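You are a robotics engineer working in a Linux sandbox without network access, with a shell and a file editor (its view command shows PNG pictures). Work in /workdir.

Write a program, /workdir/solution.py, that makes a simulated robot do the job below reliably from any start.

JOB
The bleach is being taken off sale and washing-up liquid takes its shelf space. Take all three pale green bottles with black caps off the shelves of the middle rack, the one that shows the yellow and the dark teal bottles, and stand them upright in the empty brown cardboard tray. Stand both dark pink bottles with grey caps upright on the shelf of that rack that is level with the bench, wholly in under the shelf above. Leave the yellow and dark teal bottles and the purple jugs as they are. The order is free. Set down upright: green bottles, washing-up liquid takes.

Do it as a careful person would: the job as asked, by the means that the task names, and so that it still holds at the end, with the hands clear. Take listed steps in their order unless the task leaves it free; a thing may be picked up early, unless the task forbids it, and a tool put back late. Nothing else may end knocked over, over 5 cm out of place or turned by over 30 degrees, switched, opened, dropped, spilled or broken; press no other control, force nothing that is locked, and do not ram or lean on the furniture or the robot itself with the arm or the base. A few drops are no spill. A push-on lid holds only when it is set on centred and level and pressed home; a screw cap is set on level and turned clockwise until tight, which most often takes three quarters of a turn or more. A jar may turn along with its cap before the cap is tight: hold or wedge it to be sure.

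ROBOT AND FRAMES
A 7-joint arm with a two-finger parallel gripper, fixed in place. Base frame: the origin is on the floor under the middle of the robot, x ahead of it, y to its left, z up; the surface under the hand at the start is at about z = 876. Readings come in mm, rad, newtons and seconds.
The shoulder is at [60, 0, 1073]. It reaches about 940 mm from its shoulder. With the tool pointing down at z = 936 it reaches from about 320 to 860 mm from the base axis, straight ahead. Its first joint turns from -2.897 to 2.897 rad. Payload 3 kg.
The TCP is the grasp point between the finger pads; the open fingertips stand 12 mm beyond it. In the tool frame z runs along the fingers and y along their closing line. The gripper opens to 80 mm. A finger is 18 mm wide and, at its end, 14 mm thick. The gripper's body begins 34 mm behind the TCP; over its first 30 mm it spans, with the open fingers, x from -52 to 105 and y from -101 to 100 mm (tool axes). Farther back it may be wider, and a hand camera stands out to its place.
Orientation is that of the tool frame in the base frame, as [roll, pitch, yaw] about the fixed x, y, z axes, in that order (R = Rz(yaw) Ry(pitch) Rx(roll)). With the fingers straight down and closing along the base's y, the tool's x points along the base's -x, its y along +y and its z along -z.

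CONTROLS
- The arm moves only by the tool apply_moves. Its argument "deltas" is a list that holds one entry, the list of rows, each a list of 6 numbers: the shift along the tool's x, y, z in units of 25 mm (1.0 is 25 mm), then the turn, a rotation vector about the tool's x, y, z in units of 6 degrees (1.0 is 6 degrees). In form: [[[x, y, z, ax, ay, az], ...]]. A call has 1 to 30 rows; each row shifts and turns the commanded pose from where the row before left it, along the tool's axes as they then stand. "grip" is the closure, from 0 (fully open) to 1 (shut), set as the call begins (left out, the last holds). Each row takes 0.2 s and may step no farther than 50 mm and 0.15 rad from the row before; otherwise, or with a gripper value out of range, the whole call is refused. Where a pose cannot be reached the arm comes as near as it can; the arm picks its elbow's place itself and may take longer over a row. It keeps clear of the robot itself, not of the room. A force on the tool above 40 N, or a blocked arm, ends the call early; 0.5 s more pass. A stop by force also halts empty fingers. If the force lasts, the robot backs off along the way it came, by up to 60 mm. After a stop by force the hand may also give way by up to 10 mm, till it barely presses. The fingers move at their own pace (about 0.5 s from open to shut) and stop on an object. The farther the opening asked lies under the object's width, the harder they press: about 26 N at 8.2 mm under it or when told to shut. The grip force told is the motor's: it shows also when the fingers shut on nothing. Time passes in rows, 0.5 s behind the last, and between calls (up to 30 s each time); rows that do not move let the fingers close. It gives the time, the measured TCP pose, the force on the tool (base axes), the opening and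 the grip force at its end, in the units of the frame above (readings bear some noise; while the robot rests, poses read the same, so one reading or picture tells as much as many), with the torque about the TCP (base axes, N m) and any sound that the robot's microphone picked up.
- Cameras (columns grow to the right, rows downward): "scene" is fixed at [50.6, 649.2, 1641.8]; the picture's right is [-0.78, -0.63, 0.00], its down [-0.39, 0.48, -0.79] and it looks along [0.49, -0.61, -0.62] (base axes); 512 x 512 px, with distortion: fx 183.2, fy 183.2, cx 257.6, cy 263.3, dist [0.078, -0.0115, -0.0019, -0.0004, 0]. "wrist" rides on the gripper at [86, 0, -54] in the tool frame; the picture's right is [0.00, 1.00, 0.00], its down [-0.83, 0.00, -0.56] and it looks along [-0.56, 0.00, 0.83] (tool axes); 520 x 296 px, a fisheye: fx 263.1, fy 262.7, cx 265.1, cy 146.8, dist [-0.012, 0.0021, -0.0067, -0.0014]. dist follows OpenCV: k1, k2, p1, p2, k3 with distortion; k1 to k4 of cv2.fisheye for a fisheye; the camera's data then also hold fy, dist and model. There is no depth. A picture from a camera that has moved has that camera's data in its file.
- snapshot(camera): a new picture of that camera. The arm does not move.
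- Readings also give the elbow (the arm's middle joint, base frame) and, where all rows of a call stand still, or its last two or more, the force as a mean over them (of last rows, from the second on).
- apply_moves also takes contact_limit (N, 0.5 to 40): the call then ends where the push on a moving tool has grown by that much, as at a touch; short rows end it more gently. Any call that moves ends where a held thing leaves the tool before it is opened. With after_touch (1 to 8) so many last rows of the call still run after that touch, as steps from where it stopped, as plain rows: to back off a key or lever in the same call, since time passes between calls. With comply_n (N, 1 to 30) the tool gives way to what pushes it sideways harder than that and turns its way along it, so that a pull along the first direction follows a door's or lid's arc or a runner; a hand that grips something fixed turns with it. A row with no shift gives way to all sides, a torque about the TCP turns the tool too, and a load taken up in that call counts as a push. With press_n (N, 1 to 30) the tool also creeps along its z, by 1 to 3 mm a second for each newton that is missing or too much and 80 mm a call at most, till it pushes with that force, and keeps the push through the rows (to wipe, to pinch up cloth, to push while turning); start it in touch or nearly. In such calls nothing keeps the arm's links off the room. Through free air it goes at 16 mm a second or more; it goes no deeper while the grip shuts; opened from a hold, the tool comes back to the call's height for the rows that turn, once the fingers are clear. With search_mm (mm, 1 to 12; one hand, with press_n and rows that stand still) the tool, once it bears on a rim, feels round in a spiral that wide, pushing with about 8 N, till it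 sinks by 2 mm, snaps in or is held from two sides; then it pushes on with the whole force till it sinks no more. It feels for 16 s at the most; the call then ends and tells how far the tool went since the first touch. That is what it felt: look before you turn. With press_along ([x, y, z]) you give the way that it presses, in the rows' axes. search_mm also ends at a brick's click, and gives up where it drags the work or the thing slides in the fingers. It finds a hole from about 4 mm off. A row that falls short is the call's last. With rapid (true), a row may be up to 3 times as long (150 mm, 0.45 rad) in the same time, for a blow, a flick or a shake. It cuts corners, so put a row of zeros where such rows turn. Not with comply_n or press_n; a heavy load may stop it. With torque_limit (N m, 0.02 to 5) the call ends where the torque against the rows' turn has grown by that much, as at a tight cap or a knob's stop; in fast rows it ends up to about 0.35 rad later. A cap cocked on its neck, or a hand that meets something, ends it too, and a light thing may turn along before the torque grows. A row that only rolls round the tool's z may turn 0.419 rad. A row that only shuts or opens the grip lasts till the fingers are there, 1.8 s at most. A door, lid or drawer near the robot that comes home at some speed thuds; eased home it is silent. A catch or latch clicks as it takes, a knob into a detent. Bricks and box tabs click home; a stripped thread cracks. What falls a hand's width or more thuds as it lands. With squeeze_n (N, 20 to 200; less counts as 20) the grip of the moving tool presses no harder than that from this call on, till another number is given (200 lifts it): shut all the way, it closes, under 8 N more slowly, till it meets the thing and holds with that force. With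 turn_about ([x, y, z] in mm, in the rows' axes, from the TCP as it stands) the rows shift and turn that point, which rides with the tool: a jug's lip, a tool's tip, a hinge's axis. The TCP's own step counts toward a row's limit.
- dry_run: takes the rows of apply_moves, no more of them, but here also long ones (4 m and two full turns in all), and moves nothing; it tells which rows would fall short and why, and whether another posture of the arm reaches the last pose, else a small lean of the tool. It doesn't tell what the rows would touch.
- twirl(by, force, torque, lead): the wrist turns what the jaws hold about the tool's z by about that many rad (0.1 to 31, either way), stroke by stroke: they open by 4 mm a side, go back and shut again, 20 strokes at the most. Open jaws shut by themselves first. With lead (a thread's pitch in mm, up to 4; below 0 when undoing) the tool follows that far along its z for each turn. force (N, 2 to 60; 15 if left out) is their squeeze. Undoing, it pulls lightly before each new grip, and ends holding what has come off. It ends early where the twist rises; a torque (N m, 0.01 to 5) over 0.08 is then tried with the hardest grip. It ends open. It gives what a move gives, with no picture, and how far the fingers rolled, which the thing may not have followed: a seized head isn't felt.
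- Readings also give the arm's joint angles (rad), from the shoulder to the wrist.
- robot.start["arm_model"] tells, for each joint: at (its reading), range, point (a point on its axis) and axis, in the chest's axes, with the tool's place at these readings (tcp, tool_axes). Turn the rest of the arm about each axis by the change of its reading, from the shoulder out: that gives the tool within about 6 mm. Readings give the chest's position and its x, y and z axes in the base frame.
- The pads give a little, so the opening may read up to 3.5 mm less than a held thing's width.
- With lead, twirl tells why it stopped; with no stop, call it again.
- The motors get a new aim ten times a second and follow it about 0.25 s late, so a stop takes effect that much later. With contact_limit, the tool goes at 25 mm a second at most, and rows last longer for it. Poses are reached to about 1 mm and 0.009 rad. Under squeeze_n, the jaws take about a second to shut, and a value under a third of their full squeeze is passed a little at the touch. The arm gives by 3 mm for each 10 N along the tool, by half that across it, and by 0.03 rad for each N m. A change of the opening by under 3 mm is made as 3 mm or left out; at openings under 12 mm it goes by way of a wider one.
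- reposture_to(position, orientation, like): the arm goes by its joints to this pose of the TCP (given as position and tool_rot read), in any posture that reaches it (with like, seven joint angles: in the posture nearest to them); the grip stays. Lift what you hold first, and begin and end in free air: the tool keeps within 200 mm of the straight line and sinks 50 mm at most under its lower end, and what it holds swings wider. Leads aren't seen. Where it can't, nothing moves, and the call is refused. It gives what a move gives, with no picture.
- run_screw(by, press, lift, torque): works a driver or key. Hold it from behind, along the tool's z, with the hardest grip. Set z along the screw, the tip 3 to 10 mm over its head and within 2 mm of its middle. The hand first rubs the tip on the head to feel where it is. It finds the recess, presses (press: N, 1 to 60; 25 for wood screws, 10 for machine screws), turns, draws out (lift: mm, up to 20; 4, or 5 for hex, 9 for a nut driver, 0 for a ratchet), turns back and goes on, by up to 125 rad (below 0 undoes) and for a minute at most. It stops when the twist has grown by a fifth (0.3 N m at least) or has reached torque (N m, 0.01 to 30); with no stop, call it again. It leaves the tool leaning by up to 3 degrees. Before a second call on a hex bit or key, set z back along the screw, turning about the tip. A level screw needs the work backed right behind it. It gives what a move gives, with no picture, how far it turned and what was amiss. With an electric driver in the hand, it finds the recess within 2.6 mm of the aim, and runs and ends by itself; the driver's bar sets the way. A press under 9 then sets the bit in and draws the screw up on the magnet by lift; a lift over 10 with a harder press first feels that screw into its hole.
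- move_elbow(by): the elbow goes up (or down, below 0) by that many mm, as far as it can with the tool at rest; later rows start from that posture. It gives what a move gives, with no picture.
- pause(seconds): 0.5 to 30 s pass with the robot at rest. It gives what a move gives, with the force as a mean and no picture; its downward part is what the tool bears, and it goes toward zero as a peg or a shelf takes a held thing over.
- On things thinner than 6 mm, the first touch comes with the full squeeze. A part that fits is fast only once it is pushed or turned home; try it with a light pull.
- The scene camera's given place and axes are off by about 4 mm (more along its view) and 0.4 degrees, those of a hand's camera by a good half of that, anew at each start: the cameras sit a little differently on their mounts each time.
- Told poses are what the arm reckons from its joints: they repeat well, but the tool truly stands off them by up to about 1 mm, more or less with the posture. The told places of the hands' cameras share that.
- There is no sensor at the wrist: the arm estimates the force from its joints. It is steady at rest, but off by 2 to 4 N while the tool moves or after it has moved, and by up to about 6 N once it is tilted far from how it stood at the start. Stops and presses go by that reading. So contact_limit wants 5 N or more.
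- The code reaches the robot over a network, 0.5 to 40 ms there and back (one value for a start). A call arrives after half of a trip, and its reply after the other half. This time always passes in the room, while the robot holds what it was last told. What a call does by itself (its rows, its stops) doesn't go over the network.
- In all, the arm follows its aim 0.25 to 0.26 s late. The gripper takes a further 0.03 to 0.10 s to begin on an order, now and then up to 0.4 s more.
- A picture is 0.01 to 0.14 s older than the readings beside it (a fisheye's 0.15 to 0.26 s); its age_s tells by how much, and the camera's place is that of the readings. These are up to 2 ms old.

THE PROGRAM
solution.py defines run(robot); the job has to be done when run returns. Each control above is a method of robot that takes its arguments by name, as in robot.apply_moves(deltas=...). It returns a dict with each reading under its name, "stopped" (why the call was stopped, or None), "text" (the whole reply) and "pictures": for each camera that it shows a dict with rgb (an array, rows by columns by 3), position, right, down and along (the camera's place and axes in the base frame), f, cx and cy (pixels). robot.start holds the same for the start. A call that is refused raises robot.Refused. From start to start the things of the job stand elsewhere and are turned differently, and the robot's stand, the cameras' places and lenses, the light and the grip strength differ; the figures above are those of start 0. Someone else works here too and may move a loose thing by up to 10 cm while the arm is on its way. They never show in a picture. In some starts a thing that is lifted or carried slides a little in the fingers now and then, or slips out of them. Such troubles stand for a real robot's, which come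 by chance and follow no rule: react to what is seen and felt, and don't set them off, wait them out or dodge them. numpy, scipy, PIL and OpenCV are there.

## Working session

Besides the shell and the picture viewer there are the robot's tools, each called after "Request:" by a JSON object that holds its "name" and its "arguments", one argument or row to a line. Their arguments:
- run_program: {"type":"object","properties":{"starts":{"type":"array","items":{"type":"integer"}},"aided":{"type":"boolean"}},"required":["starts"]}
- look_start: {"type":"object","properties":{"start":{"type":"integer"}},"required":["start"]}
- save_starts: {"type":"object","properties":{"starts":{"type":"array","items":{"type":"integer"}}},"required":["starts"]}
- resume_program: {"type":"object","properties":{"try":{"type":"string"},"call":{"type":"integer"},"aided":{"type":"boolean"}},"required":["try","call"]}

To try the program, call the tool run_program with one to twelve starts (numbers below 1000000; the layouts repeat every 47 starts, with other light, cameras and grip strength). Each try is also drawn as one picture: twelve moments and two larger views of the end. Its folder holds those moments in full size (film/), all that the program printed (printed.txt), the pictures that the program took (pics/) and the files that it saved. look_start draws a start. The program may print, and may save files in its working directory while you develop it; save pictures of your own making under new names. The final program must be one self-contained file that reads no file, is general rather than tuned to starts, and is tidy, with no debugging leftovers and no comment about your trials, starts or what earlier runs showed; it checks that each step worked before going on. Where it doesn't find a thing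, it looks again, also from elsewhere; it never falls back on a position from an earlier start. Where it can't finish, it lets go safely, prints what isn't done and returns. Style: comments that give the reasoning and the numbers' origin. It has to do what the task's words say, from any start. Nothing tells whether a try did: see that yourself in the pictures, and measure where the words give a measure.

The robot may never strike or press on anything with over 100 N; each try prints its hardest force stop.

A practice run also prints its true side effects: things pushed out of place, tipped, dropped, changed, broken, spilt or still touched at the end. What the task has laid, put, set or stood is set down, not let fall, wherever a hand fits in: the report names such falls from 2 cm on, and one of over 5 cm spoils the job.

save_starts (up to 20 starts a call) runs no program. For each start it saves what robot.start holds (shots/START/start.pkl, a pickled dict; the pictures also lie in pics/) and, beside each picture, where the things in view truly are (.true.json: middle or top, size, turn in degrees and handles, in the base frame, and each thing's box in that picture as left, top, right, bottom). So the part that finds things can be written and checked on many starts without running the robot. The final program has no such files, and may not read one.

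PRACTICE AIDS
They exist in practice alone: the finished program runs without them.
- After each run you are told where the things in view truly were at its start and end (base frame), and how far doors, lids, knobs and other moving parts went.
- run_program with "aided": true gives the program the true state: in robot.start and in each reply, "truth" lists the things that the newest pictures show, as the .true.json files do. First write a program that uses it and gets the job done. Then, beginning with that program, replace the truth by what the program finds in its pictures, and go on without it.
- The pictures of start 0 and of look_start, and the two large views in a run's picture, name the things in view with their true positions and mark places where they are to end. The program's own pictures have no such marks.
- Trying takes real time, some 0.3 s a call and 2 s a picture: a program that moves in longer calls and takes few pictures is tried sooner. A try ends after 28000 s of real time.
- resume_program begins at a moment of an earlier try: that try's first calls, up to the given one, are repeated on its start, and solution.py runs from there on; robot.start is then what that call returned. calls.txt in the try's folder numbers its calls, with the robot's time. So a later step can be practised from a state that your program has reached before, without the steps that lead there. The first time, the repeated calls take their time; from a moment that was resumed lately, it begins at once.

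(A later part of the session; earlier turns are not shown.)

```bash
cd /workdir && cat src/f_job.py
```

```text
# ------------------------------------------------------------------ the job
OPEN = 62.0  # mm between the pads: 15 on either side of a cap
SLIDE = 15.0  # a bottle can slide this far down in the fingers before its cap leaves the pads
LIFT = SLIDE  # it is lifted this far before it moves sideways ...
HOVER = SLIDE + 9  # ... and brought this far above its new place, from where the surface is felt for
# The bottles are taken by their caps: the bodies leave only 5 mm a side in the open jaws, and at cap height the
# hand passes over the shoulders of other goods. Under a shelf the fingers must point nearly level. The camera
# goes below the hand, where there is more room.
ANY_PITCH = tool_axes(0.0, np.radians([4, 10, 16, 22, 29, 37, 50, 65, 85]))
LOW_PITCH = ANY_PITCH[:6]
# A push is made with the hand on edge, where it is slim, and 8 mm over the shelf. The lower finger then meets the
# bottle about 60 mm up, low enough to slide it and not tip it.
PUSH_HEIGHT = 110.0


def lift_of(thing):
    """Up, but no farther from the shoulder: the deepest bottles stand at the very end of the arm's reach."""
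    out = thing.grip_point() - SHOULDER
    return LIFT * np.r_[-out[:2] * out[2] / (out[:2] @ out[:2]), 1]


def moved_tool(q, by):
    p, R = tool_pose(q)
    return solve_ik(p + by, R, q, spare=0.04)


def legs(path, marks):
    """A path in parts that end where the TCP has these distances left to go; each with its distance."""
    left, at = np.r_[np.cumsum(norm(np.diff(tool_pose(path)[0], axis=0))[::-1])[::-1], 0], 0
    for mark in marks:
        stop = int(np.argmax(left <= mark))
        if stop > at or mark == marks[0]:
            yield path[at:stop + 1], float(left[stop])
            at = stop


class Job:
    def __init__(self, robot):
        self.arm = Arm(robot)
        self.scene = Scene(np.array(robot.start["pictures"]["scene"]["position"]))
        self.eyes = Eyes(robot, self.arm, self.scene)

    # -------------------------------------------------------------- looking around
    def view(self, places, yaw, dip, *keep_out):
        """Take a picture from the first of these camera places that can be reached, looking along yaw and down
        by dip. The camera looks 34 degrees to the side of the fingers."""
        arm, R = self.arm, tool_axes(yaw, dip + np.radians(34))
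        space = Space(self.scene.solids() + list(keep_out), arm.width)
        for place in places:
            point = place - R @ CAMERA_AT
            q, miss = solve_ik(point, R, arm.q, spare=0.2)
            if miss[0] > 1 or space.gap(q)[0] < 30 or abs(q[0, 2]) > 1.2:
                q, gap, _ = postures_at(space, point, R, any_yaw=False)
                q = q[gap >= max(min(gap.max(initial=0), 30), 20)][:2]
            with contextlib.suppress(Strayed):
                arm.follow(space, way_out(space, arm.q))
                path = find_path(space, arm.q, q, wanted=14)
                if path is not None:
                    arm.follow(space, path)
                    return self.eyes.look()

    def survey_bench(self, aside):
        """Down at the bench, from a ring round the base."""
        for yaw in np.radians([-75, -25, 25, 75]) + 0.25 * aside:
            places = [np.r_[SHOULDER[:2] + r * unit(yaw), z] for z in (1430, 1380) for r in (220, 260, 190)]
            self.view(places, yaw, np.radians(68 - 8 * abs(aside)))

    def survey_racks(self, aside):
        for yaw in np.radians([50, 0, -50]) + 0.25 * aside:
            self.view([np.r_[r * unit(yaw), z] for z in (1400, 1340) for r in (320, 280)], yaw, np.radians(8))

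    def survey_shelves(self, aside):
        """Along both shelves from above the goods' shoulders, to see those at the back too."""
        rack = self.scene.rack
        own, unknown = rack.to_own(SHOULDER)[1], rack.box(-10, RACK_DEPTH, -BAY, BAY, BENCH, 2100)
        for z, dip, sides in ((1170, 20, [-400, -130, 130, 400]), (1480, 8, [330, 0, -330])):
            for v in np.array(sides) + 90 * aside:
                places = [rack.point(u, v + f * (own - v), z)
                          for u, f in ((-230 + 60 * abs(aside), 0), (-280, 0.2), (-200, 0.4), (-330, 0.4))]
                self.view(places, rack.yaw + np.clip((v - own) / 2500 - v / 1800, -0.3, 0.3), np.radians(dip), unknown)

    def survey(self):
        """Find everything afresh. While something is missing, the views are taken again from a little aside."""
        arm, scene, eyes = self.arm, self.scene, self.eyes
        if scene.rack is None:
            arm.grip(80)
            if arm.p[2] < 1280:  # clear of whatever stands on the bench
                arm.check(arm.shift((1280 - arm.p[2]) * UP, 30))
        else:
            eyes.pictures = []
        for aside in (0, 1, -1):
            self.survey_bench(aside)
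            if scene.rack is None:
                self.survey_racks(aside)
                if not eyes.find_rack():
                    continue
            eyes.take_stock(WANTED)
            self.survey_shelves(aside)
            eyes.take_stock(OUTLINES)
            if not scene.missing():
                break
        else:
            if scene.rack is None:
                raise Trouble("the rack was not found")
        eyes.align_on_tray()
        eyes.sure = True

    # -------------------------------------------------------------- choosing a move
    def loaded(self, thing, load):
        """The space for a carry. The tray's walls count as higher, in case the bottle slides."""
        walls = [(*wall[:7], wall[7] + SLIDE) for tray in self.scene.of_kind("tray") for wall in tray.solids()[1:]]
        return Space(self.scene.solids(thing) + walls, 31, load)

    def grasps(self, thing, axes, *without):
        """Postures with the open fingers round the cap, their clearance there and lifted, and their axes' number."""
        space, half = Space(self.scene.solids(thing, *without), OPEN), lift_of(thing) / 2
        q, _, aim = postures_at(space, thing.grip_point() + half, axes)
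        if len(q) == 0:
            return q, np.zeros(0), aim
        (low, miss_low), (high, miss_high) = moved_tool(q, -half), moved_tool(q, half)
        return low, np.where(miss_low + miss_high < 1, np.minimum(space.gap(low), space.gap(high)), -99), aim

    def is_free(self, thing, spots, room):
        """Whether the bottle would stand this clear of everything else at these spots (x, y, z of its foot)."""
        z = spots[..., 2].max(initial=BENCH)
        beside = Space([s for s in self.scene.solids(thing) if s[6] < z + 100 and s[7] > z + 10], 0).solids
        return solid_gap(beside, spots[..., None, :] + 100 * UP, np.array([0, 35, 100.0])).min(-1) > room

    def final_spots(self, thing):
        if thing.kind == "green" and not self.scene.tray:
            return np.zeros((0, 3))
        if thing.kind == "green":  # two rows of three, 14 mm from the walls and 24 from each other
            x, y = np.meshgrid([-97, 0, 97], [-47, 47])
            spots = self.scene.tray.point(x, y, BENCH + TRAY_WALL)
            return spots[self.is_free(thing, spots, 10)]
        spots = self.scene.rack.point(*np.meshgrid([85, 180], np.arange(-425, 426, 25)), BENCH)
        spots, chosen = spots[self.is_free(thing, spots, 22)], []
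        for spot in spots[np.argsort(norm(spots - SHOULDER))]:
            if all(norm(spot - other) > 45 for other in chosen):
                chosen.append(spot)
        return np.reshape(chosen[:12], (-1, 3))

    def resting_spots(self, thing):
        """Open places about an arm's easy reach away, where a bottle can be taken again with any pitch."""
        u, v = np.meshgrid([-330, -260, -190, -120, -60, 60], np.arange(-560, 561, 70))
        spots = self.scene.rack.point(u, v, BENCH)
        reach = norm((spots - SHOULDER)[..., :2])
        spots = spots[(reach > 480) & (reach < 740) & self.is_free(thing, spots, 60)]
        if self.scene.tray:
            spots = spots[(np.abs(self.scene.tray.to_own(spots)) > TRAY_HALF).any(1)]
        spots = spots[norm(spots[:, :2] - thing.xy) > 80]
        return spots[np.argsort(norm(spots[:, :2] - thing.xy))[:8]]

    def plan(self, thing, spots, axes, least, later):
        """A grasp, the spot and the postures over it, with this much clearance and with paths between them.
        later: grasps of the other bottles, which the bottle in its new place should leave free."""
        q, gap, aim = self.grasps(thing, axes)
        best = np.array([gap[aim == k].max(initial=-99) for k in range(len(axes))])
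        usable = [k for k in np.argsort(-np.minimum(best, 20) - 0.01 * np.arange(len(axes))) if best[k] >= least]
        usable = usable[:3] + usable[3:][-1:]
        if not usable or len(spots) == 0:
            return None
        kinds, places = (n.ravel() for n in np.meshgrid(usable, np.arange(len(spots))))
        hand, above = Space(self.scene.solids(thing), OPEN), spots + (GRIP_HEIGHT[thing.kind] + HOVER) * UP
        ends, room, pair = postures_at(hand, above[places], axes[kinds], tries=40)
        if len(ends) == 0:
            return None
        down, miss = moved_tool(ends, -HOVER * UP)
        room = np.where(miss < 1, np.minimum(room, hand.gap(down)), -99)
        worth = np.zeros(len(spots))
        for n, spot in enumerate(spots):
            there = Space(Thing(thing.kind, spot[:2], spot[2]).solids(), OPEN)
            for other, other_gap in later:
                kept = np.minimum(other_gap, there.gap(other)).max()
                worth[n] -= 3 * np.clip(min(other_gap.max(), 20) - kept, 0, 25)
            if any(other.kind == thing.kind and other is not thing for other in self.scene.pending()):
                left = np.minimum(room, there.gap(ends)) >= 12
                worth[n] += 3 * min(len(set(places[pair[left]]) - {n}), 3)
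        room[worth[places[pair]] < -2 * (20 - least)] = -99
        score = np.minimum(best[kinds[pair]], 20) + np.minimum(room, 20) + worth[places[pair]]
        score[room < least] = -np.inf
        # Each pitch is tried with its best end postures, then with any, and at last with a longer search. A short
        # carry counts for more than room.
        found = []
        for slack, rounds, short in ((4, 80, 130), (15, 80, np.inf), (15, 350, np.inf)):
            for k in sorted(usable, key=lambda k: -score[kinds[pair] == k].max(initial=-np.inf)):
                fit = (kinds[pair] == k) & (score > score.max() - slack) & (score > -np.inf)
                starts = q[(aim == k) & (gap >= max(least, min(best[k], 20) - slack))]
                loaded = self.loaded(thing, thing.as_load(axes[k]))
                carry = find_path(loaded, moved_tool(starts, lift_of(thing))[0], ends[fit], rounds)
                if carry is not None:
                    end = norm(ends - carry[-1]).argmin()
                    found.append((len(carry) / 5 - score[end] - 2 * min(least_gap(loaded, carry), 8), end, carry))
                    if len(carry) < 90:
                        break
            if any(len(carry) < short for _, _, carry in found):
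                break
        for _, end, carry in sorted(found, key=lambda f: f[0]):
            grasp = moved_tool(carry[:1], -lift_of(thing))[0]
            approach = find_path(Space(self.scene.solids(), OPEN), self.arm.q, grasp)
            if approach is not None:
                return functools.partial(self.move, thing, approach, spots[places[pair[end]]], carry)
        return None

    def plan_push(self, thing):
        """For a bottle so close behind other goods that the hand cannot get round its cap: a short, straight push to
        where it can, with the approach to it."""
        scene, foot = self.scene, np.r_[thing.xy, thing.z]
        heading, length = np.meshgrid(scene.rack.yaw + np.radians(np.arange(-130, 131, 10)), [55, 80])
        way = tool_axes(heading, 0.0)[..., 2]
        ends = foot + length[..., None] * way
        caps = np.repeat(ends.reshape(-1, 3), 2, 0) + (GRIP_HEIGHT[thing.kind] + LIFT / 2) * UP
        _, gap, aim = postures_at(Space(scene.solids(*scene.pending()), OPEN), caps,
                                  np.tile(LOW_PITCH[[0, 2]], (length.size, 1, 1)), tries=30)
        room = np.zeros(length.size)
        np.maximum.at(room, aim // 2, np.minimum(gap, 18))
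        room = ndimage.uniform_filter1d(room.reshape(length.shape), 3)  # a pushed bottle wanders off a little
        good = (room > 8) & self.is_free(thing, ends, 10) & self.is_free(thing, (foot + ends) / 2, 10)
        if not good.any():
            return None
        # The fingers may point up to 32 degrees off the push; then a corner of their 18 mm wide tips makes it.
        which, slant, side = np.indices((good.sum(), 9, 2)).reshape(3, -1)
        heading, length, way, ends, room = (x[good][which] for x in (heading, length, way, ends, room))
        slant = np.radians(8) * (slant - 4)
        axes = tool_axes(heading - slant, 0.0) @ Rot.from_rotvec(np.pi * (side[:, None] - 0.5) * UP).as_matrix()
        corner = 12 * axes[..., 2] + 9 * np.sign(slant)[:, None] * np.cross(UP, axes[..., 2])
        # The shelf that the hand skims counts as 7 mm lower, or it would hide the differences between the strokes.
        skimming = Space([(*s[:7], s[7] - 7 * (s[7] == thing.z)) for s in scene.solids(thing)], 80)
        q, gap, aim = postures_at(skimming, ends - 35 * way - corner + PUSH_HEIGHT * UP, axes, False, tries=24, keep=3)
        if not (gap > 3).any():
            return None
        strokes, gap, aim = [q[gap > 3]], gap[gap > 3], aim[gap > 3]
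        for _ in range(10):  # back from the stroke's end to 15 mm short of the bottle
            q, miss = moved_tool(strokes[0], -(length[aim, None] + 15) / 10 * way[aim])
            strokes, gap = [q] + strokes, np.where(miss < 1, np.minimum(gap, skimming.gap(q)), -99)
        score = np.minimum(gap, 15) + room[aim] / 2 - length[aim] / 50 - 2 * np.abs(slant[aim])
        best = [i for i in np.argsort(-score) if gap[i] > 3]
        for stroke in np.stack(strokes, 1)[best[:6]]:
            if least_gap(Space(scene.solids(thing), 80), stroke) > 3:
                approach = find_path(Space(scene.solids(), 80), self.arm.q, stroke[0])
                if approach is not None:
                    return functools.partial(self.push, thing, approach, stroke)
        return None

    def choose(self):
        """The next move, as a function that makes it. Deep bottles go first, while the bench is still clear for the
        forearm; a bottle that cannot go straight to its place is set down where it can be taken afresh."""
        scene, empty = self.scene, Space(self.scene.solids(), OPEN)
        self.arm.follow(empty, way_out(empty, self.arm.q))
        pending = sorted(scene.pending(), key=lambda t: (t.kind == "pink", t.z >= UPPER, -norm(t.xy - SHOULDER[:2])))
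        shelved = {t: self.grasps(t, LOW_PITCH, *pending)[:2] for t in pending if scene.rack.to_own(t.xy)[0] > 0}
        room = {thing: gap.max(initial=0) for thing, (_, gap) in shelved.items()}
        turns = [(least, thing) for least in (12, 4) for thing in pending if room.get(thing, 99) > 4]
        for thing in shelved:
            if room[thing] < 8 and (move := self.plan_push(thing)):
                return move
        if any(gap < 12 for gap in room.values()):  # pink bottles might come to stand in a hard one's way
            turns.sort(key=lambda turn: turn[1].kind == "pink")
        for least, thing in turns:
            later = [grasps for other, grasps in shelved.items() if other is not thing and room[other] > 4]
            axes = LOW_PITCH if thing in shelved else ANY_PITCH
            move = self.plan(thing, self.final_spots(thing), LOW_PITCH if thing.kind == "pink" else axes, least, later)
            if move is None and least < 12 and thing.moves < 3:
                move = self.plan(thing, self.resting_spots(thing), axes, least, later)
                move = move or (thing in shelved and self.plan_push(thing))
            if move:
                return move
        return None

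    # -------------------------------------------------------------- making it
    def reach(self, path, opening):
        """Bring the fingers to a bottle, with fresh looks on the way: from afar the scene camera sees more, from near
        the wrist camera. If something has been moved, the way that the hand came is the one known to be free."""
        self.arm.grip(opening)
        space, behind = Space(self.scene.solids(), opening), []
        for leg, left in legs(path, (9999, 800, 450, 260, 160, 90, 40, 0)):
            self.arm.follow(space, leg)
            behind.append(leg)
            if not all(self.eyes.check(camera) for camera in ["wrist"] * (left <= 260) + ["scene"] * (left > 90)):
                back = np.vstack(behind[-4:])[::-1]
                if least_gap(Space(self.scene.solids(), opening), back) > 2:
                    self.arm.follow(space, back)
                raise Trouble("something seems to have been moved")

    def take(self, thing):
        arm = self.arm
        arm.grip(0)
        if not 26 < arm.width < 36:
            arm.grip(OPEN)
            raise Trouble("the fingers did not close on a cap")
        arm.holding = thing.as_load(arm.R)
        thing.moves += 1

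    def way_to(self, thing, spots):
        """For the bottle in the hand: one of the spots and a path to just above it, or None."""
        if len(spots) == 0:
            return None
        arm, hand = self.arm, Space(self.scene.solids(thing), OPEN)
        loaded = self.loaded(thing, arm.holding)
        R = tool_pose(loaded.level(arm.q[None])[0][0])[1]
        ends, room, place = postures_at(hand, spots + (GRIP_HEIGHT[thing.kind] + HOVER) * UP, R)
        out = way_out(loaded, arm.q)
        for least in (12, 4):
            path = find_path(loaded, out[-1], ends[room >= least])
            if path is not None:
                return spots[place[norm(ends - path[-1]).argmin()]], np.vstack([out[:-1], path])
        return None

    def travel(self, thing, path):
        """Carry the bottle along a path; False if something is seen to have been moved. It fills the wrist camera's
        picture, so the scene camera keeps watch, last before the bottle's foot comes level with the tray's rim.
        The rest of the way is felt for."""
        arm, loaded = self.arm, self.loaded(thing, self.arm.holding)
        for leg, left in legs(path, (600, 260, 100, 0)):
            if left > 0:
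                arm.follow(loaded, leg)
                if not self.eyes.check("scene", held=thing):
                    return False
            else:
                arm.follow(loaded, leg, contact_limit=14)
        return True

    def lower(self, thing, surface):
        """Lower the bottle till it stands on a surface at this height. A touch that comes early may mean that it
        has slid, and counts if a second push gets no farther; it cannot have slid by more than its cap's height."""
        arm, down = self.arm, surface + GRIP_HEIGHT[thing.kind]
        for _ in range(12):
            start = arm.p[2]
            try:
                arm.check(arm.shift(max(down - 8 - start, -60) * UP, 2, contact_limit=6))
            except Stopped:
                if arm.p[2] < down + 3 or (arm.p[2] > start - 1.5 and arm.p[2] < down + 22):
                    return
                if arm.p[2] > start - 1.5:
                    raise
            if arm.p[2] < down - 6:
                break
        raise Stopped("the bottle did not come to stand where it should")

    def carry(self, thing, spot, path):
        """Stand the bottle on the spot or, if that can no longer be had, on another."""
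        arm, origin = self.arm, np.r_[thing.xy, thing.z][None]
        with contextlib.suppress(Stopped):
            arm.check(arm.shift(lift_of(thing), 3))
        loaded = self.loaded(thing, arm.holding)
        path = polish(loaded, np.vstack([arm.q, path[1:]]), 4, 9)  # the bottle was not taken exactly as planned
        way = (spot, path) if least_gap(loaded, path) > 2 else self.way_to(thing, spot[None])
        wanted, bumped = spot[None], False
        for _ in range(8):
            choices = [wanted, self.final_spots(thing)] * (not bumped) + [self.resting_spots(thing), origin]
            way = way or next(filter(None, (self.way_to(thing, spots) for spots in choices)), None)
            if way is None:
                break
            (spot, path), way = way, None
            try:
                if self.travel(thing, path):
                    return self.lower(thing, spot[2])
                wanted = np.zeros((0, 3))
            except Strayed:
                pass
            except Stopped:  # the scene must be wrong hereabouts, so the bottle is parked till after a new survey
                bumped, self.eyes.sure = True, False
                with contextlib.suppress(Stopped):
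                    arm.check(arm.shift(LIFT * UP, 3))
        raise Trouble("no way was left for the bottle in the hand")

    def let_go(self, thing):
        """Open, at first only a little so that the bottle settles between the pads, and see that it stands there."""
        arm = self.arm
        thing.xy, thing.z, arm.holding = arm.p[:2].copy(), self.scene.surface(arm.p), None
        if arm.width > EMPTY:
            arm.grip(arm.width + 8)
        arm.grip(OPEN)
        self.eyes.check("wrist", [thing])

    def push(self, thing, approach, stroke):
        """Push and draw back; the next survey tells how it went."""
        self.reach(approach, 80)
        arm, space = self.arm, Space(self.scene.solids(thing), 80)
        start, self.eyes.sure = arm.p, False
        with contextlib.suppress(Trouble):
            arm.follow(space, stroke, contact_limit=14)
        thing.xy = thing.xy + (arm.p - start)[:2]
        arm.follow(space, np.vstack([arm.q, stroke[norm(tool_pose(stroke)[0] - arm.p).argmin()::-1]]))

    def move(self, thing, approach, spot, path):
        """However the carry ends, a bottle still in the hand is stood on what is under it before the fingers open."""
        self.reach(approach, OPEN)
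        self.take(thing)
        try:
            self.carry(thing, spot, path)
        except Exception:
            if self.arm.width > EMPTY:
                with contextlib.suppress(Trouble):
                    self.lower(thing, self.scene.surface(self.arm.p))
            raise
        finally:
            self.let_go(thing)

    def work(self):
        """Survey, move bottles till none is left or something is in doubt, and so on, till a survey leaves no move
        to make. So the last survey checks the result, and it ends with the hand well clear."""
        for _ in range(10):
            try:
                self.survey()
                moves = 0
                while self.eyes.sure and moves < 15 and (move := self.choose()):
                    moves += 1
                    with contextlib.suppress(Strayed):
                        move()
                if moves == 0:
                    break
            except Exception as why:  # whatever went wrong, the hand is empty by now and a fresh survey is the way on
                print(f"Looking again: {why}.")

    def report(self):
        scene = self.scene
        faults = ["the rack was not found"] if scene.rack is None else (
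            [f"a {kind} {'was' if kind == 'tray' else 'bottle was'} not found" for kind in scene.missing()]
            + [f"a {thing.kind} bottle is not in its place" for thing in scene.pending()])
        print("Not done: " + "; ".join(faults) + "." if faults else "Done: all five bottles are seen in their places.")


def run(robot):
    job = Job(robot)
    job.work()
    job.report()
```

```bash
cd /workdir && cat src/d3_eyes.py src/d2_things.py; cat dev/spy.py; cat dev/ev.sh
```

```text
# In one picture: the pixels that a thing must cover to be judged, and how much better (as a share of them) and how
# far away (mm) another place can seem through shade, gloss and the camera's own error.
# They are for a bottle in either camera, and for the tray and the other goods in the scene camera.
NOISE = {"wrist": (2000, 0.22, 12), "scene": (100, 0.35, 25), "tray": (500, 0.1, 12), "goods": (250, 0.35, 25)}


class Eyes:
    """Takes the pictures and keeps the scene true to them."""

    def __init__(self, robot, arm, scene):
        self.robot, self.arm, self.scene = robot, arm, scene
        self.mounts = {"wrist": np.zeros((2, 3)), "scene": np.zeros((2, 3))}  # each camera's shift and turn
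        self.colours = {}  # each camera's cast and usual brightness
        self.pictures = [self.develop(robot.start, "wrist")]
        self.doubts, self.sure = [], False  # sure: nothing has cast doubt on the last survey

    def develop(self, reply, camera):
        space = Space([], self.arm.width, self.arm.holding if camera == "scene" else None)
        centres, radii = space.centres(*frames(self.arm.q))[0], space.ball[:, 0] + norm(space.ball[:, 1:])
        in_view = (camera == "scene") | (space.link < 4) | (space.link == 7) & (space.local[:, 2] > -30)
        picture = Picture(reply["pictures"][camera], zip(centres[in_view], radii[in_view]))
        picture.remount(*self.mounts[camera])
        if camera in self.colours:
            picture.classify(*self.colours[camera])
        return picture

    def snap(self, camera):
        if camera == "wrist":
            self.arm.rest()  # its picture is up to 0.26 s older than the place that is told with it
        return self.develop(self.robot.snapshot(camera=camera), camera)

    def look(self):
        self.pictures.append(self.snap("wrist"))

    def remount(self, shift, turn):
        self.mounts["wrist"] += [shift, turn]
        for picture in self.pictures:
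            picture.remount(shift, turn)

    def balance(self, camera, pictures):
        """Most of the room is grey, so the median tint is the camera's cast."""
        self.colours[camera] = (np.median([np.median(p.tint[::4, ::4], (0, 1)) for p in pictures], 0),
                                np.median([np.median(p.light) for p in pictures]))
        for picture in pictures:
            picture.classify(*self.colours[camera])

    def find_rack(self):
        self.remount(mount_error(self.pictures) - self.mounts["wrist"][0], np.zeros(3))
        self.scene.rack = fit_rack(self.pictures)
        return self.scene.rack is not None

    def take_stock(self, kinds):
        """Find all things of these kinds afresh in the pictures that are kept."""
        scene, pictures = self.scene, self.pictures
        scene.rack, turn = refine_rack(pictures, scene.rack)
        self.remount(np.zeros(3), turn)
        self.balance("wrist", pictures)
        scene.cards = find_cards(scene, pictures)
        find_things(scene, pictures, kinds)
        scene.clutter = find_clutter(scene, pictures)

    def align_on_tray(self):
        """Make the scene camera, whose told place is 10 mm or so off, agree with the wrist camera about the tray."""
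        picture = self.snap("scene")
        self.balance("scene", [picture])
        for tray in self.scene.of_kind("tray"):
            pose, pixels, _ = Evidence(self.scene, [picture], "tray", tray).fit(tray.pose, tray.z)
            if pixels > 500 and norm(pose[:2] - tray.xy) < 25:
                self.mounts["scene"][0] += picture.axes[:, :2] @ (tray.xy - pose[:2])

    def look_for(self, evidence, thing):
        """Give the thing the place within 120 mm of its old one that fits well, if there is one."""
        poses = thing.pose + (np.indices((13, 13, 1)).reshape(3, -1).T - [6, 6, 0]) * 20
        pose, _, share = evidence.fit(poses[evidence.score(poses, thing.z, 13.0).argmax()], thing.z)
        if share > 0.6:
            if thing.kind != "tray":  # one picture can err, so the old place is kept out of till the next survey
                self.scene.clutter += thing.solids()
            thing.xy, thing.yaw = pose[:2], pose[2]

    def watched(self, camera):
        """The bottles that are still to go. The scene camera also has a clear view of the tray and of the front row
        of goods, which the arm passes closely."""
        scene = self.scene
        return scene.pending() + [thing for thing in scene.things if camera == "scene"
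                                  and thing.kind not in GRIP_HEIGHT and scene.rack.to_own(thing.xy)[0] < 150]

    def check(self, camera, things=None, held=None):
        """Whether a fresh picture agrees about these things, or about all that the camera watches. What it shows
        elsewhere is given that place, as well as one picture tells it. A doubt that a survey has dispelled is not
        raised again."""
        picture, agreed = self.snap(camera), True
        for thing in things or self.watched(camera):
            if thing is held or any(camera == by and norm(thing.xy - xy) < 8 for by, xy in self.doubts):
                continue
            least, gain, way = NOISE[camera] if thing.kind in GRIP_HEIGHT else NOISE.get(thing.kind, NOISE["goods"])
            evidence = Evidence(self.scene, [picture], thing.kind, thing, held)
            if np.sum(evidence.weigh(thing.pose[None], thing.z, 8.0)) < least:
                continue
            pose, _, share = evidence.fit(thing.pose, thing.z)
            pro, con = evidence.weigh(np.array([thing.pose, pose]), thing.z, 2.5)
            if share < 0.3 or (np.diff(pro - con)[0] > gain * (pro + con)[0]
                               and norm((pose - thing.pose) * [1, 1, 100 * (thing.kind == "tray")]) > way):
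                self.doubts.append((camera, thing.xy))
                self.look_for(evidence, thing)
                agreed = self.sure = False
        return agreed
# ------------------------------------------------------------------ finding things
# The coloured part of each kind, foot to neck: height, half depth, half width, shift to the left, and how much
# a wrong colour counts there (little on a pale label). Then how square the section is (2 is round).
OUTLINES = {
    "green": ([(0, 30, 30, 0, 1), (8, 35, 35, 0, 1), (18, 35, 35, 0, 1), (22, 35, 35, 0, -1), (76, 35, 35, 0, -1),
               (80, 35, 35, 0, 1), (90, 35, 35, 0, 1), (100, 33, 33, 0, 1), (110, 30, 30, 0, 1),
               (122, 32.5, 32.5, 0, 1), (140, 34, 34, 0, 1), (155, 32, 32, 0, 1), (165, 28.5, 28.5, 0, 1),
               (175, 23.5, 23.5, 0, 1), (185, 16, 16, 0, 1)], 2),
    "pink": ([(0, 31, 31, 0, 1), (6, 34, 34, 0, 1), (22, 34, 34, 0, 1), (26, 34, 34, 0, 0.1), (108, 34, 34, 0, 0.1),
              (122, 34, 34, 0, 1), (140, 31, 31, 0, 1), (160, 24, 24, 0, 1), (180, 17, 17, 0, 1),
              (190, 14.5, 14.5, 0, 0.5), (197, 14.5, 14.5, 0, 0.5)], 2),
    "purple": ([(0, 26, 55, 0, 1), (8, 29, 58.5, 0, 1), (22, 29, 58.5, 0, 1), (28, 29, 58.5, 0, 0.2),
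                (162, 29, 58.5, 0, 0.2), (170, 29, 58.5, 0, 1), (185, 29, 58.5, 0, 1), (200, 28, 54, 0, 1),
                (212, 25, 44, 2, 1), (222, 17, 22, 5, 1)], 3.5),
    "yellow": ([(0, 21, 35, 0, 1), (8, 23, 37.5, 0, 1), (195, 23, 37.5, 0, 1), (208, 18, 20, 0, 1)], 3.5),
    "teal": ([(0, 23, 44, 0, 1), (10, 25, 47, 0, 0.4), (115, 25, 47, 0, 0.4), (135, 24, 37, 9, 0.4),
              (164, 18, 19, 21, 0.4)], 3.5),
    "tray": ([(0, 150, 100, 0, 1), (60, 150, 100, 0, 1), (60, 1, 1, 0, 1)], 100),
}


@functools.lru_cache(None)
def skin(kind, spacing):
    """A kind's surface in patches of about this size: their middles, their outward areas and their weights."""
    rows, power = np.array(OUTLINES[kind][0], float), OUTLINES[kind][1]
    along = np.r_[0, np.cumsum(norm(np.diff(rows[:, [0, 2]], axis=0)))]
    at = np.linspace(0, along[-1], int(along[-1] / spacing) + 2)
    if kind == "tray":  # its rim is a sharp edge
        at = np.union1d(at, along)
    z, a, b, left, weight = (np.interp(at, along, column)[:, None] for column in rows.T)
    c, s = unit(np.linspace(0, 2 * np.pi, 8 * int(0.4 * (a + b).max() / spacing + 1) + 1))
    out = (np.abs(c) ** power + np.abs(s) ** power) ** (-1 / power)
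    mesh = np.stack([a * c * out, b * s * out + left, z + 0 * c], -1)
    # A point anywhere in each patch, as their middles would leave the outline loose by half a patch.
    up, on = np.random.default_rng(0).random((2, len(at) - 1, len(c) - 1, 1))
    rings = up * mesh[1:, 1:] + (1 - up) * mesh[:-1, 1:], up * mesh[1:, :-1] + (1 - up) * mesh[:-1, :-1]
    middles = on * rings[0] + (1 - on) * rings[1]
    areas = np.cross(mesh[1:, 1:] - mesh[:-1, :-1], mesh[1:, :-1] - mesh[:-1, 1:]) / 2
    return middles.reshape(-1, 3), areas.reshape(-1, 3), ((weight[1:] + weight[:-1]) / 2 + 0 * c[1:]).ravel()


class Evidence:
    """What some pictures say for and against a thing of one kind at any place, given all else that is known."""

    def __init__(self, scene, pictures, kind, *without):
        self.kind, self.layers, self.facing = kind, [], scene.rack.yaw
        others = [thing for thing in scene.things if thing not in without]
        for picture in pictures:
            # Pixels that belong to a thing of the same kind say nothing for one more; hidden ones say nothing at all.
            taken = picture.depth([s for thing in others if thing.kind == kind for s in thing.solids()]) < FAR
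            depth = picture.depth(scene.screens() + [s for thing in others for s in thing.solids()]) * picture.open
            share = np.float32(picture.shares[kind])
            layer = np.dstack([share * picture.full_size(~taken), 1 - share, picture.full_size(depth)])
            self.layers.append((picture, layer))

    def weigh(self, poses, z, spacing):
        """For each pose (x, y, yaw), the pixels of its outline that have the kind's colour and that have not."""
        middles, areas, weights = skin(self.kind, spacing)
        turns = Rot.from_euler("z", poses[:, 2:]).as_matrix().transpose(0, 2, 1)
        points = np.float32(middles @ turns + np.c_[poses[:, :2], np.full(len(poses), z)][:, None])
        areas, pro, con = np.float32(areas @ turns), 0, 0
        for picture, layer in self.layers:
            back = np.float32(picture.position) - points
            distance = np.sqrt(np.einsum("nmk,nmk->nm", back, back))
            seen = picture.sample(layer, points)
            size = (np.maximum(np.einsum("nmk,nmk->nm", back, areas), 0) * picture.lens["f"] ** 2 / distance ** 3
                    * (seen[..., 2] > distance - 10))
            pro = pro + (size * seen[..., 0]) @ (weights >= 0)
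            con = con + (size * seen[..., 1]) @ np.maximum(weights, 0) + (size * seen[..., 0]) @ np.maximum(-weights, 0)
        return pro, con

    def score(self, poses, z, spacing):
        batches = np.array_split(poses, len(poses) * len(skin(self.kind, spacing)[0]) // 100000 + 1)
        return np.concatenate([np.subtract(*self.weigh(batch, z, spacing)) for batch in batches])

    def fit(self, pose, z):
        """The best pose near this one, the pixels that speak for it and their share of all that were seen."""
        fine = 8.0 if self.kind == "tray" else 5.0
        if self.kind in GRIP_HEIGHT:
            place = climb(lambda xy: self.score(np.c_[xy, 0 * xy[:, 0]], z, fine), pose[:2], [8, 8], 5)[0]
            pose = np.r_[place, 0]
        else:
            # The turn of other goods hardly shows in their outlines; they are stood facing the front, give or take.
            liking = 0 if self.kind == "tray" else 0.4 * self.weigh(pose[None], z, 8.0)[0]
            pose = climb(lambda poses: self.score(poses, z, 8.0) - liking * (poses[:, 2] - self.facing) ** 2, pose,
                         [8, 8, 0.08], 4)[0]
        (pro,), (con,) = self.weigh(pose[None], z, fine)
        return pose, pro, pro / (pro + con + 1)


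def search_things(scene, pictures, kind, spots, z, most):
    """Add up to so many things of this kind that stand at height z near some of the spots (a grid of x, y).
    Returns how many were added."""
    yaws = np.radians(np.arange(0, 180, 15)) if kind == "tray" else [scene.rack.yaw]
    poses = np.concatenate([np.dstack([spots, np.full(spots.shape[:2], yaw)])[:, :, None] for yaw in yaws], 2)
    evidence = Evidence(scene, pictures, kind)
    rough = evidence.score(poses.reshape(-1, 3), z, 45.0 if kind == "tray" else 26.0).reshape(poses.shape[:3])
    added = 0
    for peak in peaks(rough, 5)[:12]:
        if added >= most or rough[peak] <= 0:
            break
        if evidence.score(poses[peak][None], z, 13.0)[0] > 0:
            pose, pixels, share = evidence.fit(poses[peak], z)
            rivals = [other for other in scene.things if other.z == z and "tray" not in (kind, other.kind)]
            if share > 0.6 and pixels > 300 and all(norm(other.xy - pose[:2]) > 45 for other in rivals):
                scene.things.append(Thing(kind, pose[:2], z, pose[2]))
                evidence, added = Evidence(scene, pictures, kind), added + 1
    return added


def find_things(scene, pictures, kinds):
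    """Things in front are found first; with them known, those that they half hide stand out in the next round."""
    def grid(u0, u1, v0, v1, step):
        return scene.rack.to_base(np.stack(np.meshgrid(np.arange(u0, u1, step), np.arange(v0, v1, step)), -1))

    shelf = grid(25, RACK_DEPTH - 25, 25 - POST_INSIDE, POST_INSIDE - 25, 15)
    level = grid(BENCH_FRONT, RACK_DEPTH - 25, BENCH_END, 900, 15)
    places = [("tray", grid(BENCH_FRONT + 60, -60, -680, 800, 35), BENCH), ("pink", level, BENCH)]
    places += [(kind, shelf, z) for kind in ("teal", "yellow", "purple") for z in (BENCH, UPPER)]
    places += [("green", level, BENCH), ("green", shelf, UPPER)]
    scene.things = []
    for turn in range(3):
        added = 0
        if turn == 1 and scene.tray:  # with bottles in it, the tray fits as well crosswise until they are known
            scene.things.remove(scene.tray)
        for kind, spots, z in places:
            most = WANTED.get(kind, 20) - len(scene.of_kind(kind))
            added += kind in kinds and most > 0 and search_things(scene, pictures, kind, spots, z, most)
        if not added:
            break
        for thing in scene.things:
            pose = Evidence(scene, pictures, thing.kind, thing).fit(thing.pose, thing.z)[0]
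            thing.xy, thing.yaw = pose[:2], pose[2]


def find_cards(scene, pictures):
    """The price cards, by the yellow rim that hangs below a deck's lip in most pictures that show the place."""
    cards, v = [], np.arange(-POST_INSIDE, POST_INSIDE, 4)
    for deck in DECKS[:2]:
        points = scene.rack.point(-1, v[:, None], deck - np.arange(CARD_DROP - 25, CARD_DROP + 4, 2))
        votes = 0
        for picture in pictures:
            seen = picture.sample(picture.full_size(picture.open), points).min(1) > 0.5
            votes = votes + seen * np.sign(picture.sample(np.float32(picture.shares["yellow"]), points).max(1) - 0.5)
        runs = ndimage.find_objects(ndimage.label(ndimage.binary_closing(votes > 0, np.ones(7)))[0])
        cards += [(v[run][0] - 3, v[run][-1] + 3, deck) for run in runs if len(v[run]) > 12]
    return cards


def find_clutter(scene, pictures):
    """Boxes round whatever else lies on the bench: the space through which no picture shows the bare, dark top."""
    rack, known = scene.rack, scene.screens() + [s for thing in scene.things for s in thing.solids()]
    u, v, z = np.mgrid[BENCH_FRONT + 20:-5:10, -600:601:10, BENCH + 14:BENCH + 320:10]
    points = rack.point(u, v, z).reshape(-1, z.shape[2], 3)
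    free = busy = False
    for picture in pictures:
        top = picture.sample(picture.light, points[:, :1])
        if (top > 1).sum() > 200:
            bare = np.float32(picture.shares["grey"]) * (picture.light < np.median(top[top > 1]) + 0.3)
            depth = picture.full_size(picture.depth(known) * picture.open)
            seen = picture.sample(np.dstack([cv2.erode(bare, np.ones((5, 5))), bare, depth]), points)
            free = free | (seen[..., 0] > 0.5) & (seen[..., 2] > norm(points - picture.position))
            busy = busy | (seen[..., 1] < 0.5) & (seen[..., 2] > FAR - 1)
    height = 10 * np.cumprod(busy & ~free, 1).sum(1).reshape(u.shape[:2])
    patches = ndimage.label(ndimage.binary_opening(height > 0, np.ones((4, 4))))[0]
    clutter = []
    for n, part in enumerate(ndimage.find_objects(patches)):
        own = height[patches == n + 1]  # seen from above, a low thing's middle looks higher than it is
        top = 320 if np.median(own) > 80 else max(np.median(own), 40)
        sides = u[part].min() - 5, u[part].max() + 5, v[part].min() - 5, v[part].max() + 5
        clutter.append(rack.box(*sides, BENCH, BENCH + top))
    # Clear things do not show this way, so the back of the bench beside the rack is kept out of as far as can be.
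    for side in (-1, 1):
        places = [rack.to_own(thing.xy) for thing in scene.of_kind("pink")]
        edge = max([610] + [side * v + 55 for u, v in places if u > -230])
        clutter.append(rack.box(-170, 0, side * edge, side * 1200, BENCH, BENCH + 300))
    return clutter
# development only: log what happens
import pickle,builtins,os,time
_TR=_LOG and open('trace.txt','a')
np.set_printoptions(suppress=True,linewidth=200)
_S={'t':0,'n':0,'truth':{},'job':None}
def log(*a): builtins.print('%6.1f'%_S['t'],*[np.round(x,1) if isinstance(x,(np.ndarray,float,np.floating)) else x for x in a],file=_LOG,flush=True)
def print(*a): log('PRINT',*a); _LOG and builtins.print(*a)
NAMES={'bleach bottle':'green','washing-up liquid bottle':'pink','tray':'tray'}
def own(p):
    r=_S['job'].scene.rack if _S['job'] else None
    return r.to_own(p).round() if r else np.round(p)
def wrap(cls,name,before=None,after=None):
    f=getattr(cls,name)
    def g(*a,**k):
        if before: before(*a,**k)
        t=time.process_time()
        try: out=f(*a,**k)
        except Trouble as e:
            if not getattr(e,'said',0): e.said=1; log('RAISED',name,type(e).__name__,e,'at',own(_S['job'].arm.p),_S['job'].arm.p[2],'F',_S['job'].arm.force)
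            raise
        _S['dt']=time.process_time()-t
        if after: after(out,*a,**k)
        return out
    setattr(cls,name,g)
def _read(out,self,r):
    _S['t']=r.get('clock',0); self.force=np.array(r['wrist_force'])
    if r.get('stopped') and 'by as much as was asked' not in r['stopped']: log('stopped',r['stopped'],'F',self.force,'z',self.p[2])
    if 'sound' in r.get('text','') or r.get('sound'): log('SOUND',r.get('sound'),r.get('text','')[-200:])
    if self.holding and abs(self.width-_S.get('w',0))>.8: log('   width',self.width,'F',self.force,'at',own(self.p),self.p[2])
    _S['w']=self.width
    _LOG and builtins.print(_S['t'],*self.q,*self.p,*self.force,self.width,int(bool(self.holding)),*r['chest position'][:2],file=_TR,flush=True)
    if norm(np.array(r['chest position'][:2]))>2: log('   SWAY',r['chest position'],self.q.round(2).tolist())
    for t in r.get('truth',[]):
        if t['name'] in ('bleach bottle','washing-up liquid bottle') and self.width<40 and norm(np.array(t['centre'])-self.p+100*UP)<70:
            rel=np.array(t['centre'])-self.p
            if _S.get('rel') is None: _S['rel']=rel
            if abs(rel-_S['rel'])[2]>2.5 or t['tilt']>_S.get('tilt',0)+3: log('   SLID',(rel-_S['rel']).round(),'tilt',t['tilt'],'w',self.width,'at',own(self.p),self.p[2]); _S['rel']=rel
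            _S['tilt']=t['tilt']
    if self.width>40: _S['rel']=None
wrap(Arm,'read',after=_read)
def _dev(out,self,reply,camera):
    _S['n']+=1; _S['last']=reply.get('truth',[])
    for t in _S['last']:
        if t['name'] in NAMES: _S['truth'][(NAMES[t['name']],*np.round((t.get('centre') or t['top'])))]=t
    sc=self.scene
    if _LOG: pickle.dump(dict(tag=_S.get('tag','look'),pictures={camera:reply['pictures'][camera]},truth=reply.get('truth',[]),q=self.arm.q,w=self.arm.width,t=_S['t'],load=self.arm.holding,
        mount=self.mounts[camera].copy(),colours=self.colours.get(camera),rack=sc.rack and (sc.rack.xy,sc.rack.yaw),cards=sc.cards,things=[(x.kind,x.xy,x.z,x.yaw) for x in sc.things]),open('v%03d.pkl'%_S['n'],'wb'))
wrap(Eyes,'develop',after=_dev)
def err(x):
    T=[(norm(np.array(k[1:3])-x.xy),k) for k in _S['truth'] if k[0]==x.kind and abs(k[3]-x.z-50)<100]
    return 'err %.1f'%min(T)[0] if T else ''
def _stock(out,self,kinds):
    sc=self.scene
    log('stock',len(self.pictures),'pics up to',_S['n'],'cpu',_S['dt'],'robot',own(np.zeros(2)),'yaw',np.degrees(sc.rack.yaw),'goods',len(sc.things)-len(sc.of_kind(*WANTED)),'cards',[tuple(int(y) for y in c) for c in sc.cards],'clutter',[(*own(np.array(c[:2])).tolist(),int(c[7]-876)) for c in sc.clutter[:-2]],'MISSING' if sc.missing() else '',sc.missing() or '')
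    if len(kinds)>3: log('    ',*[f'{x.kind} {own(x.xy)}{"U" if x.z>1000 else ""} {err(x)};' for x in sc.of_kind(*WANTED)])
wrap(Eyes,'take_stock',after=_stock)
wrap(Job,'__init__',after=lambda o,self,r:_S.update(job=self))
wrap(Job,'survey',before=lambda s:_S.update(tag='look',truth={}))
def _choose(m,self):
    if m and len(m.args)==3: m=m.args; log('PUSH',own(m[0].xy),'stroke',*own(tool_pose(m[2][[0,-1]])[0]),'yaw',np.degrees(np.arctan2(*tool_pose(m[2][0])[1][1::-1,2])-self.scene.rack.yaw),'len',len(m[1]),'cpu',_S['dt'])
    elif m: m=m.args; log('MOVE',m[0].kind,own(m[0].xy),m[0].z,'->',own(m[2]),'up',tool_pose(m[3][0])[1][2].round(2).tolist(),'len',len(m[1]),len(m[3]),'cpu',_S['dt'])
    else: log('no move; pending',[(t.kind,own(t.xy).tolist()) for t in self.scene.pending()],'cpu',_S['dt'])
wrap(Job,'choose',after=_choose)
def _chk(o,self,cam,things=None,held=None):
    if not o: log('DOUBT',cam,_S['n'],'held' if held else '','tcp',own(self.arm.p),self.arm.p[2],'about',own(self.doubts[-1][1]),'now',[(t.kind,own(t.xy).tolist(),err(t)) for t in self.scene.things if norm(t.xy-_S['xy'][t])>.1])
wrap(Eyes,'check',before=lambda s,cam,things=None,held=None:_S.update(tag='tray' if held else 'put' if things else 'check',xy={t:t.xy.copy() for t in s.scene.things}),after=_chk)
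wrap(Job,'way_to',after=lambda o,s,t,sp:log('way_to',len(sp),o and own(o[0]),'cpu',_S['dt']))
wrap(Job,'lower',after=lambda o,s,t,z:log('   put',t.kind,own(s.arm.p),'tcp above nominal',s.arm.p[2]-z-GRIP_HEIGHT[t.kind],'' if s.eyes.sure else 'UNSURE'))
wrap(Job,'take',after=lambda o,s,t:_S.get('last') and (_S.update(tag='hang'),s.eyes.snap('wrist')))
for _n in('follow','rest'): wrap(Arm,_n)
for _n in('reach','take','carry','travel','push'): wrap(Job,_n)
#!/bin/bash
# only the events
for r in "$@"; do echo "== $r $(grep -c MOVE $r/log.txt) moves, $(tail -1 $r/log.txt | cut -c1-150)"; grep -E 'PUSH|RAISED|DOUBT|SLID|way_to|SOUND|width|stopped|UNSURE|nominal (-?[2-9]|-?1[0-9])|pending \[\(' $r/log.txt | cut -c1-200; grep MISSING $r/log.txt | grep -v 'stock [48] pics' | sed -e 's/cards .* clutter/clutter/' | cut -c1-200; done
```

```bash
cd /workdir && ls runs | tr '\n' ' ' | cut -c1-3000; echo; grep -E 'SLID|   width|Slipped' runs/*/log.txt | grep -vE 'width (3[0-9]|4[0-9]|6[0-9])' | cut -c1-170 | tail -60
```

```text
003_start6 004_start6 005_start6 006_start6 007_start6 008_start6 009_start6 010_start3 010_start7 010_start9 011_start0 011_start1 011_start10 011_start13 011_start14 011_start4 011_start5 011_start6 012_start11 012_start12 012_start15 012_start16 012_start17 012_start19 012_start2 012_start21 012_start23 012_start27 012_start36 012_start8 013_start0 013_start3 014_start48 014_start51 014_start52 014_start53 014_start54 014_start56 014_start57 014_start60 015_start49 015_start55 015_start56 015_start58 015_start59 015_start61 015_start62 015_start63 016_start56 017_start49 017_start55 017_start58 017_start59 017_start61 017_start62 017_start63 018_start61 019_start61 020_start61 021_start61 022_start55 022_start59 022_start61 022_start64 022_start65 022_start66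 022_start67 022_start68 022_start70 022_start71 023_start71 024_start71 025_start30 025_start36 025_start59 025_start62 025_start66 025_start68 026_start30 026_start36 026_start66 027_start25 027_start26 027_start29 027_start31 027_start32 027_start33 027_start34 027_start35 027_start59 028_start59 

runs/014_start53/log.txt: 228.4    width 29.2 F [ 2.1  2.  -4.6] at [60.  0.] 1084.8
runs/014_start56/log.txt: 137.4    width 0.0 F [ 0.2 -2.1  0.7] at [  65. -290.] 1098.2
runs/017_start49/log.txt: 280.1    SLID [ 2. -2.  1.] tilt 1 at [ -66. -452.] 1286.3
runs/017_start55/log.txt: 146.8    SLID [-0. -3. -0.] tilt 1 at [ 284. -409.] 1087.1
runs/017_start55/log.txt: 273.9    width 0.0 F [-0.3  3.9 -1.1] at [ 14. -87.] 1469.8
runs/017_start55/log.txt: 273.9    SLID [ 5.  2. 38.] tilt 0 at [ 14. -87.] 1469.8
runs/017_start55/log.txt: 273.9 RAISED follow Slipped a bottle slipped out of the fingers at [ 14. -87.] 1469.8 F [-0.3  3.9 -1.1]
runs/017_start58/log.txt: 216.7    SLID [-0. -3. -1.] tilt 1 at [ -98. -171.] 1149.7
runs/017_start59/log.txt: 268.2    width 28.9 F [-0.5 -1.2 -6.7] at [ 256. -141.] 1091.1
runs/017_start59/log.txt: 268.2    SLID [-2. -1. 10.] tilt 5 at [ 256. -141.] 1091.1
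runs/017_start59/log.txt: 283.6    SLID [ 0.  3. -1.] tilt 4 at [62. -0.] 1126.3
runs/017_start59/log.txt: 298.9    SLID [ 0.  0. -3.] tilt 3 at [-140.  194.] 1526.0
runs/017_start59/log.txt: 329.3    SLID [ 1. -2. -3.] tilt 1 at [-61. 281.] 1086.8
runs/017_start62/log.txt: 195.3    SLID [-1.  2. -3.] tilt 2 at [-203. -304.] 1156.4
runs/017_start63/log.txt: 196.7    SLID [-0.  1.  2.] tilt 0 at [-116.   27.] 1087.3
runs/022_start65/log.txt: 154.2    width 0.0 F [ 1.4 -0.1 -0.2] at [157.  67.] 1095.4
runs/022_start65/log.txt: 154.2    SLID [ 35.  -3. -22.] tilt 0 w 0.0 at [157.  67.] 1095.4
runs/022_start65/log.txt: 154.2 RAISED follow Slipped a bottle slipped out of the fingers at [157.  67.] 1095.4 F [ 1.4 -0.1 -0.2]
runs/022_start67/log.txt: 176.6    width 0.0 F [-5.  -1.1  0.3] at [ 276. -134.] 1092.5
runs/022_start67/log.txt: 176.6    SLID [  0.   5. -19.] tilt 0 w 0.0 at [ 276. -134.] 1092.5
runs/022_start67/log.txt: 176.6 RAISED take Slipped a bottle slipped out of the fingers at [ 276. -134.] 1092.5 F [-5.  -1.1  0.3]
runs/022_start67/log.txt: 432.9    width 0.0 F [-4.4  0.   0.9] at [306. -59.] 1096.0
runs/022_start67/log.txt: 432.9 RAISED follow Slipped a bottle slipped out of the fingers at [306. -59.] 1096.0 F [-4.4  0.   0.9]
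runs/022_start71/log.txt: 160.2    width 0.0 F [-1.1 -2.2  3.9] at [73.  7.] 1117.0
runs/022_start71/log.txt: 160.2    SLID [  6. -31. -43.] tilt 2 w 0.0 at [73.  7.] 1117.0
runs/022_start71/log.txt: 160.2 RAISED follow Slipped a bottle slipped out of the fingers at [73.  7.] 1117.0 F [-1.1 -2.2  3.9]
runs/022_start71/log.txt: 836.5    width 0.0 F [ 0.2 -0.3 -0.7] at [-192.  227.] 1106.5
runs/022_start71/log.txt: 836.5    SLID [ -6. -12. -32.] tilt 1 w 0.0 at [-192.  227.] 1106.5
runs/022_start71/log.txt: 836.5 RAISED follow Slipped a bottle slipped out of the fingers at [-192.  227.] 1106.5 F [ 0.2 -0.3 -0.7]
runs/025_start59/log.txt: 147.7    width 0.0 F [-0.7 -1.7 -1.3] at [258. -46.] 1100.2
runs/025_start59/log.txt: 147.7    SLID [ 16. -10. -25.] tilt 2 w 0.0 at [258. -46.] 1100.2
runs/025_start59/log.txt: 147.7 RAISED follow Slipped a bottle slipped out of the fingers at [258. -46.] 1100.2 F [-0.7 -1.7 -1.3]
runs/025_start62/log.txt: 332.8    SLID [ 0.  1. -3.] tilt 0 w 29.4 at [-101. -230.] 1149.1
runs/025_start68/log.txt: 145.0    width 0.0 F [1.1 1.6 2.5] at [197.  38.] 1100.0
runs/025_start68/log.txt: 145.0    SLID [  6.   8. -25.] tilt 0 w 0.0 at [197.  38.] 1100.0
runs/025_start68/log.txt: 145.0 RAISED follow Slipped a bottle slipped out of the fingers at [197.  38.] 1100.0 F [1.1 1.6 2.5]
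runs/026_start30/log.txt: 520.2    width 27.7 F [ 5.1 -0.9 -0.1] at [ 165. -138.] 1464.2
runs/026_start30/log.txt: 520.2    SLID [  2.   2. -14.] tilt 1 w 27.7 at [ 165. -138.] 1464.2
runs/027_start34/log.txt: 152.9    width 0.0 F [0.9 0.5 1. ] at [131.  -1.] 1100.0
runs/027_start34/log.txt: 152.9    SLID [  2. -22. -26.] tilt 0 w 0.0 at [131.  -1.] 1100.0
runs/027_start34/log.txt: 152.9 RAISED follow Slipped a bottle slipped out of the fingers at [131.  -1.] 1100.0 F [0.9 0.5 1. ]
runs/027_start59/log.txt:3242.2    width 27.5 F [ 3.1 -6.   1.6] at [280. -55.] 1089.2
runs/027_start59/log.txt:3242.2    SLID [ -3.  -4. -13.] tilt 3 w 27.5 at [280. -55.] 1089.2
runs/027_start59/log.txt:3246.2    width 0.0 F [ 0.7 -2.  -3.4] at [257.  -5.] 1090.3
runs/027_start59/log.txt:3246.2    SLID [ 2.  2. -8.] tilt 39 w 0.0 at [257.  -5.] 1090.3
runs/027_start59/log.txt:3246.2 RAISED follow Slipped a bottle slipped out of the fingers at [257.  -5.] 1090.3 F [ 0.7 -2.  -3.4]
```

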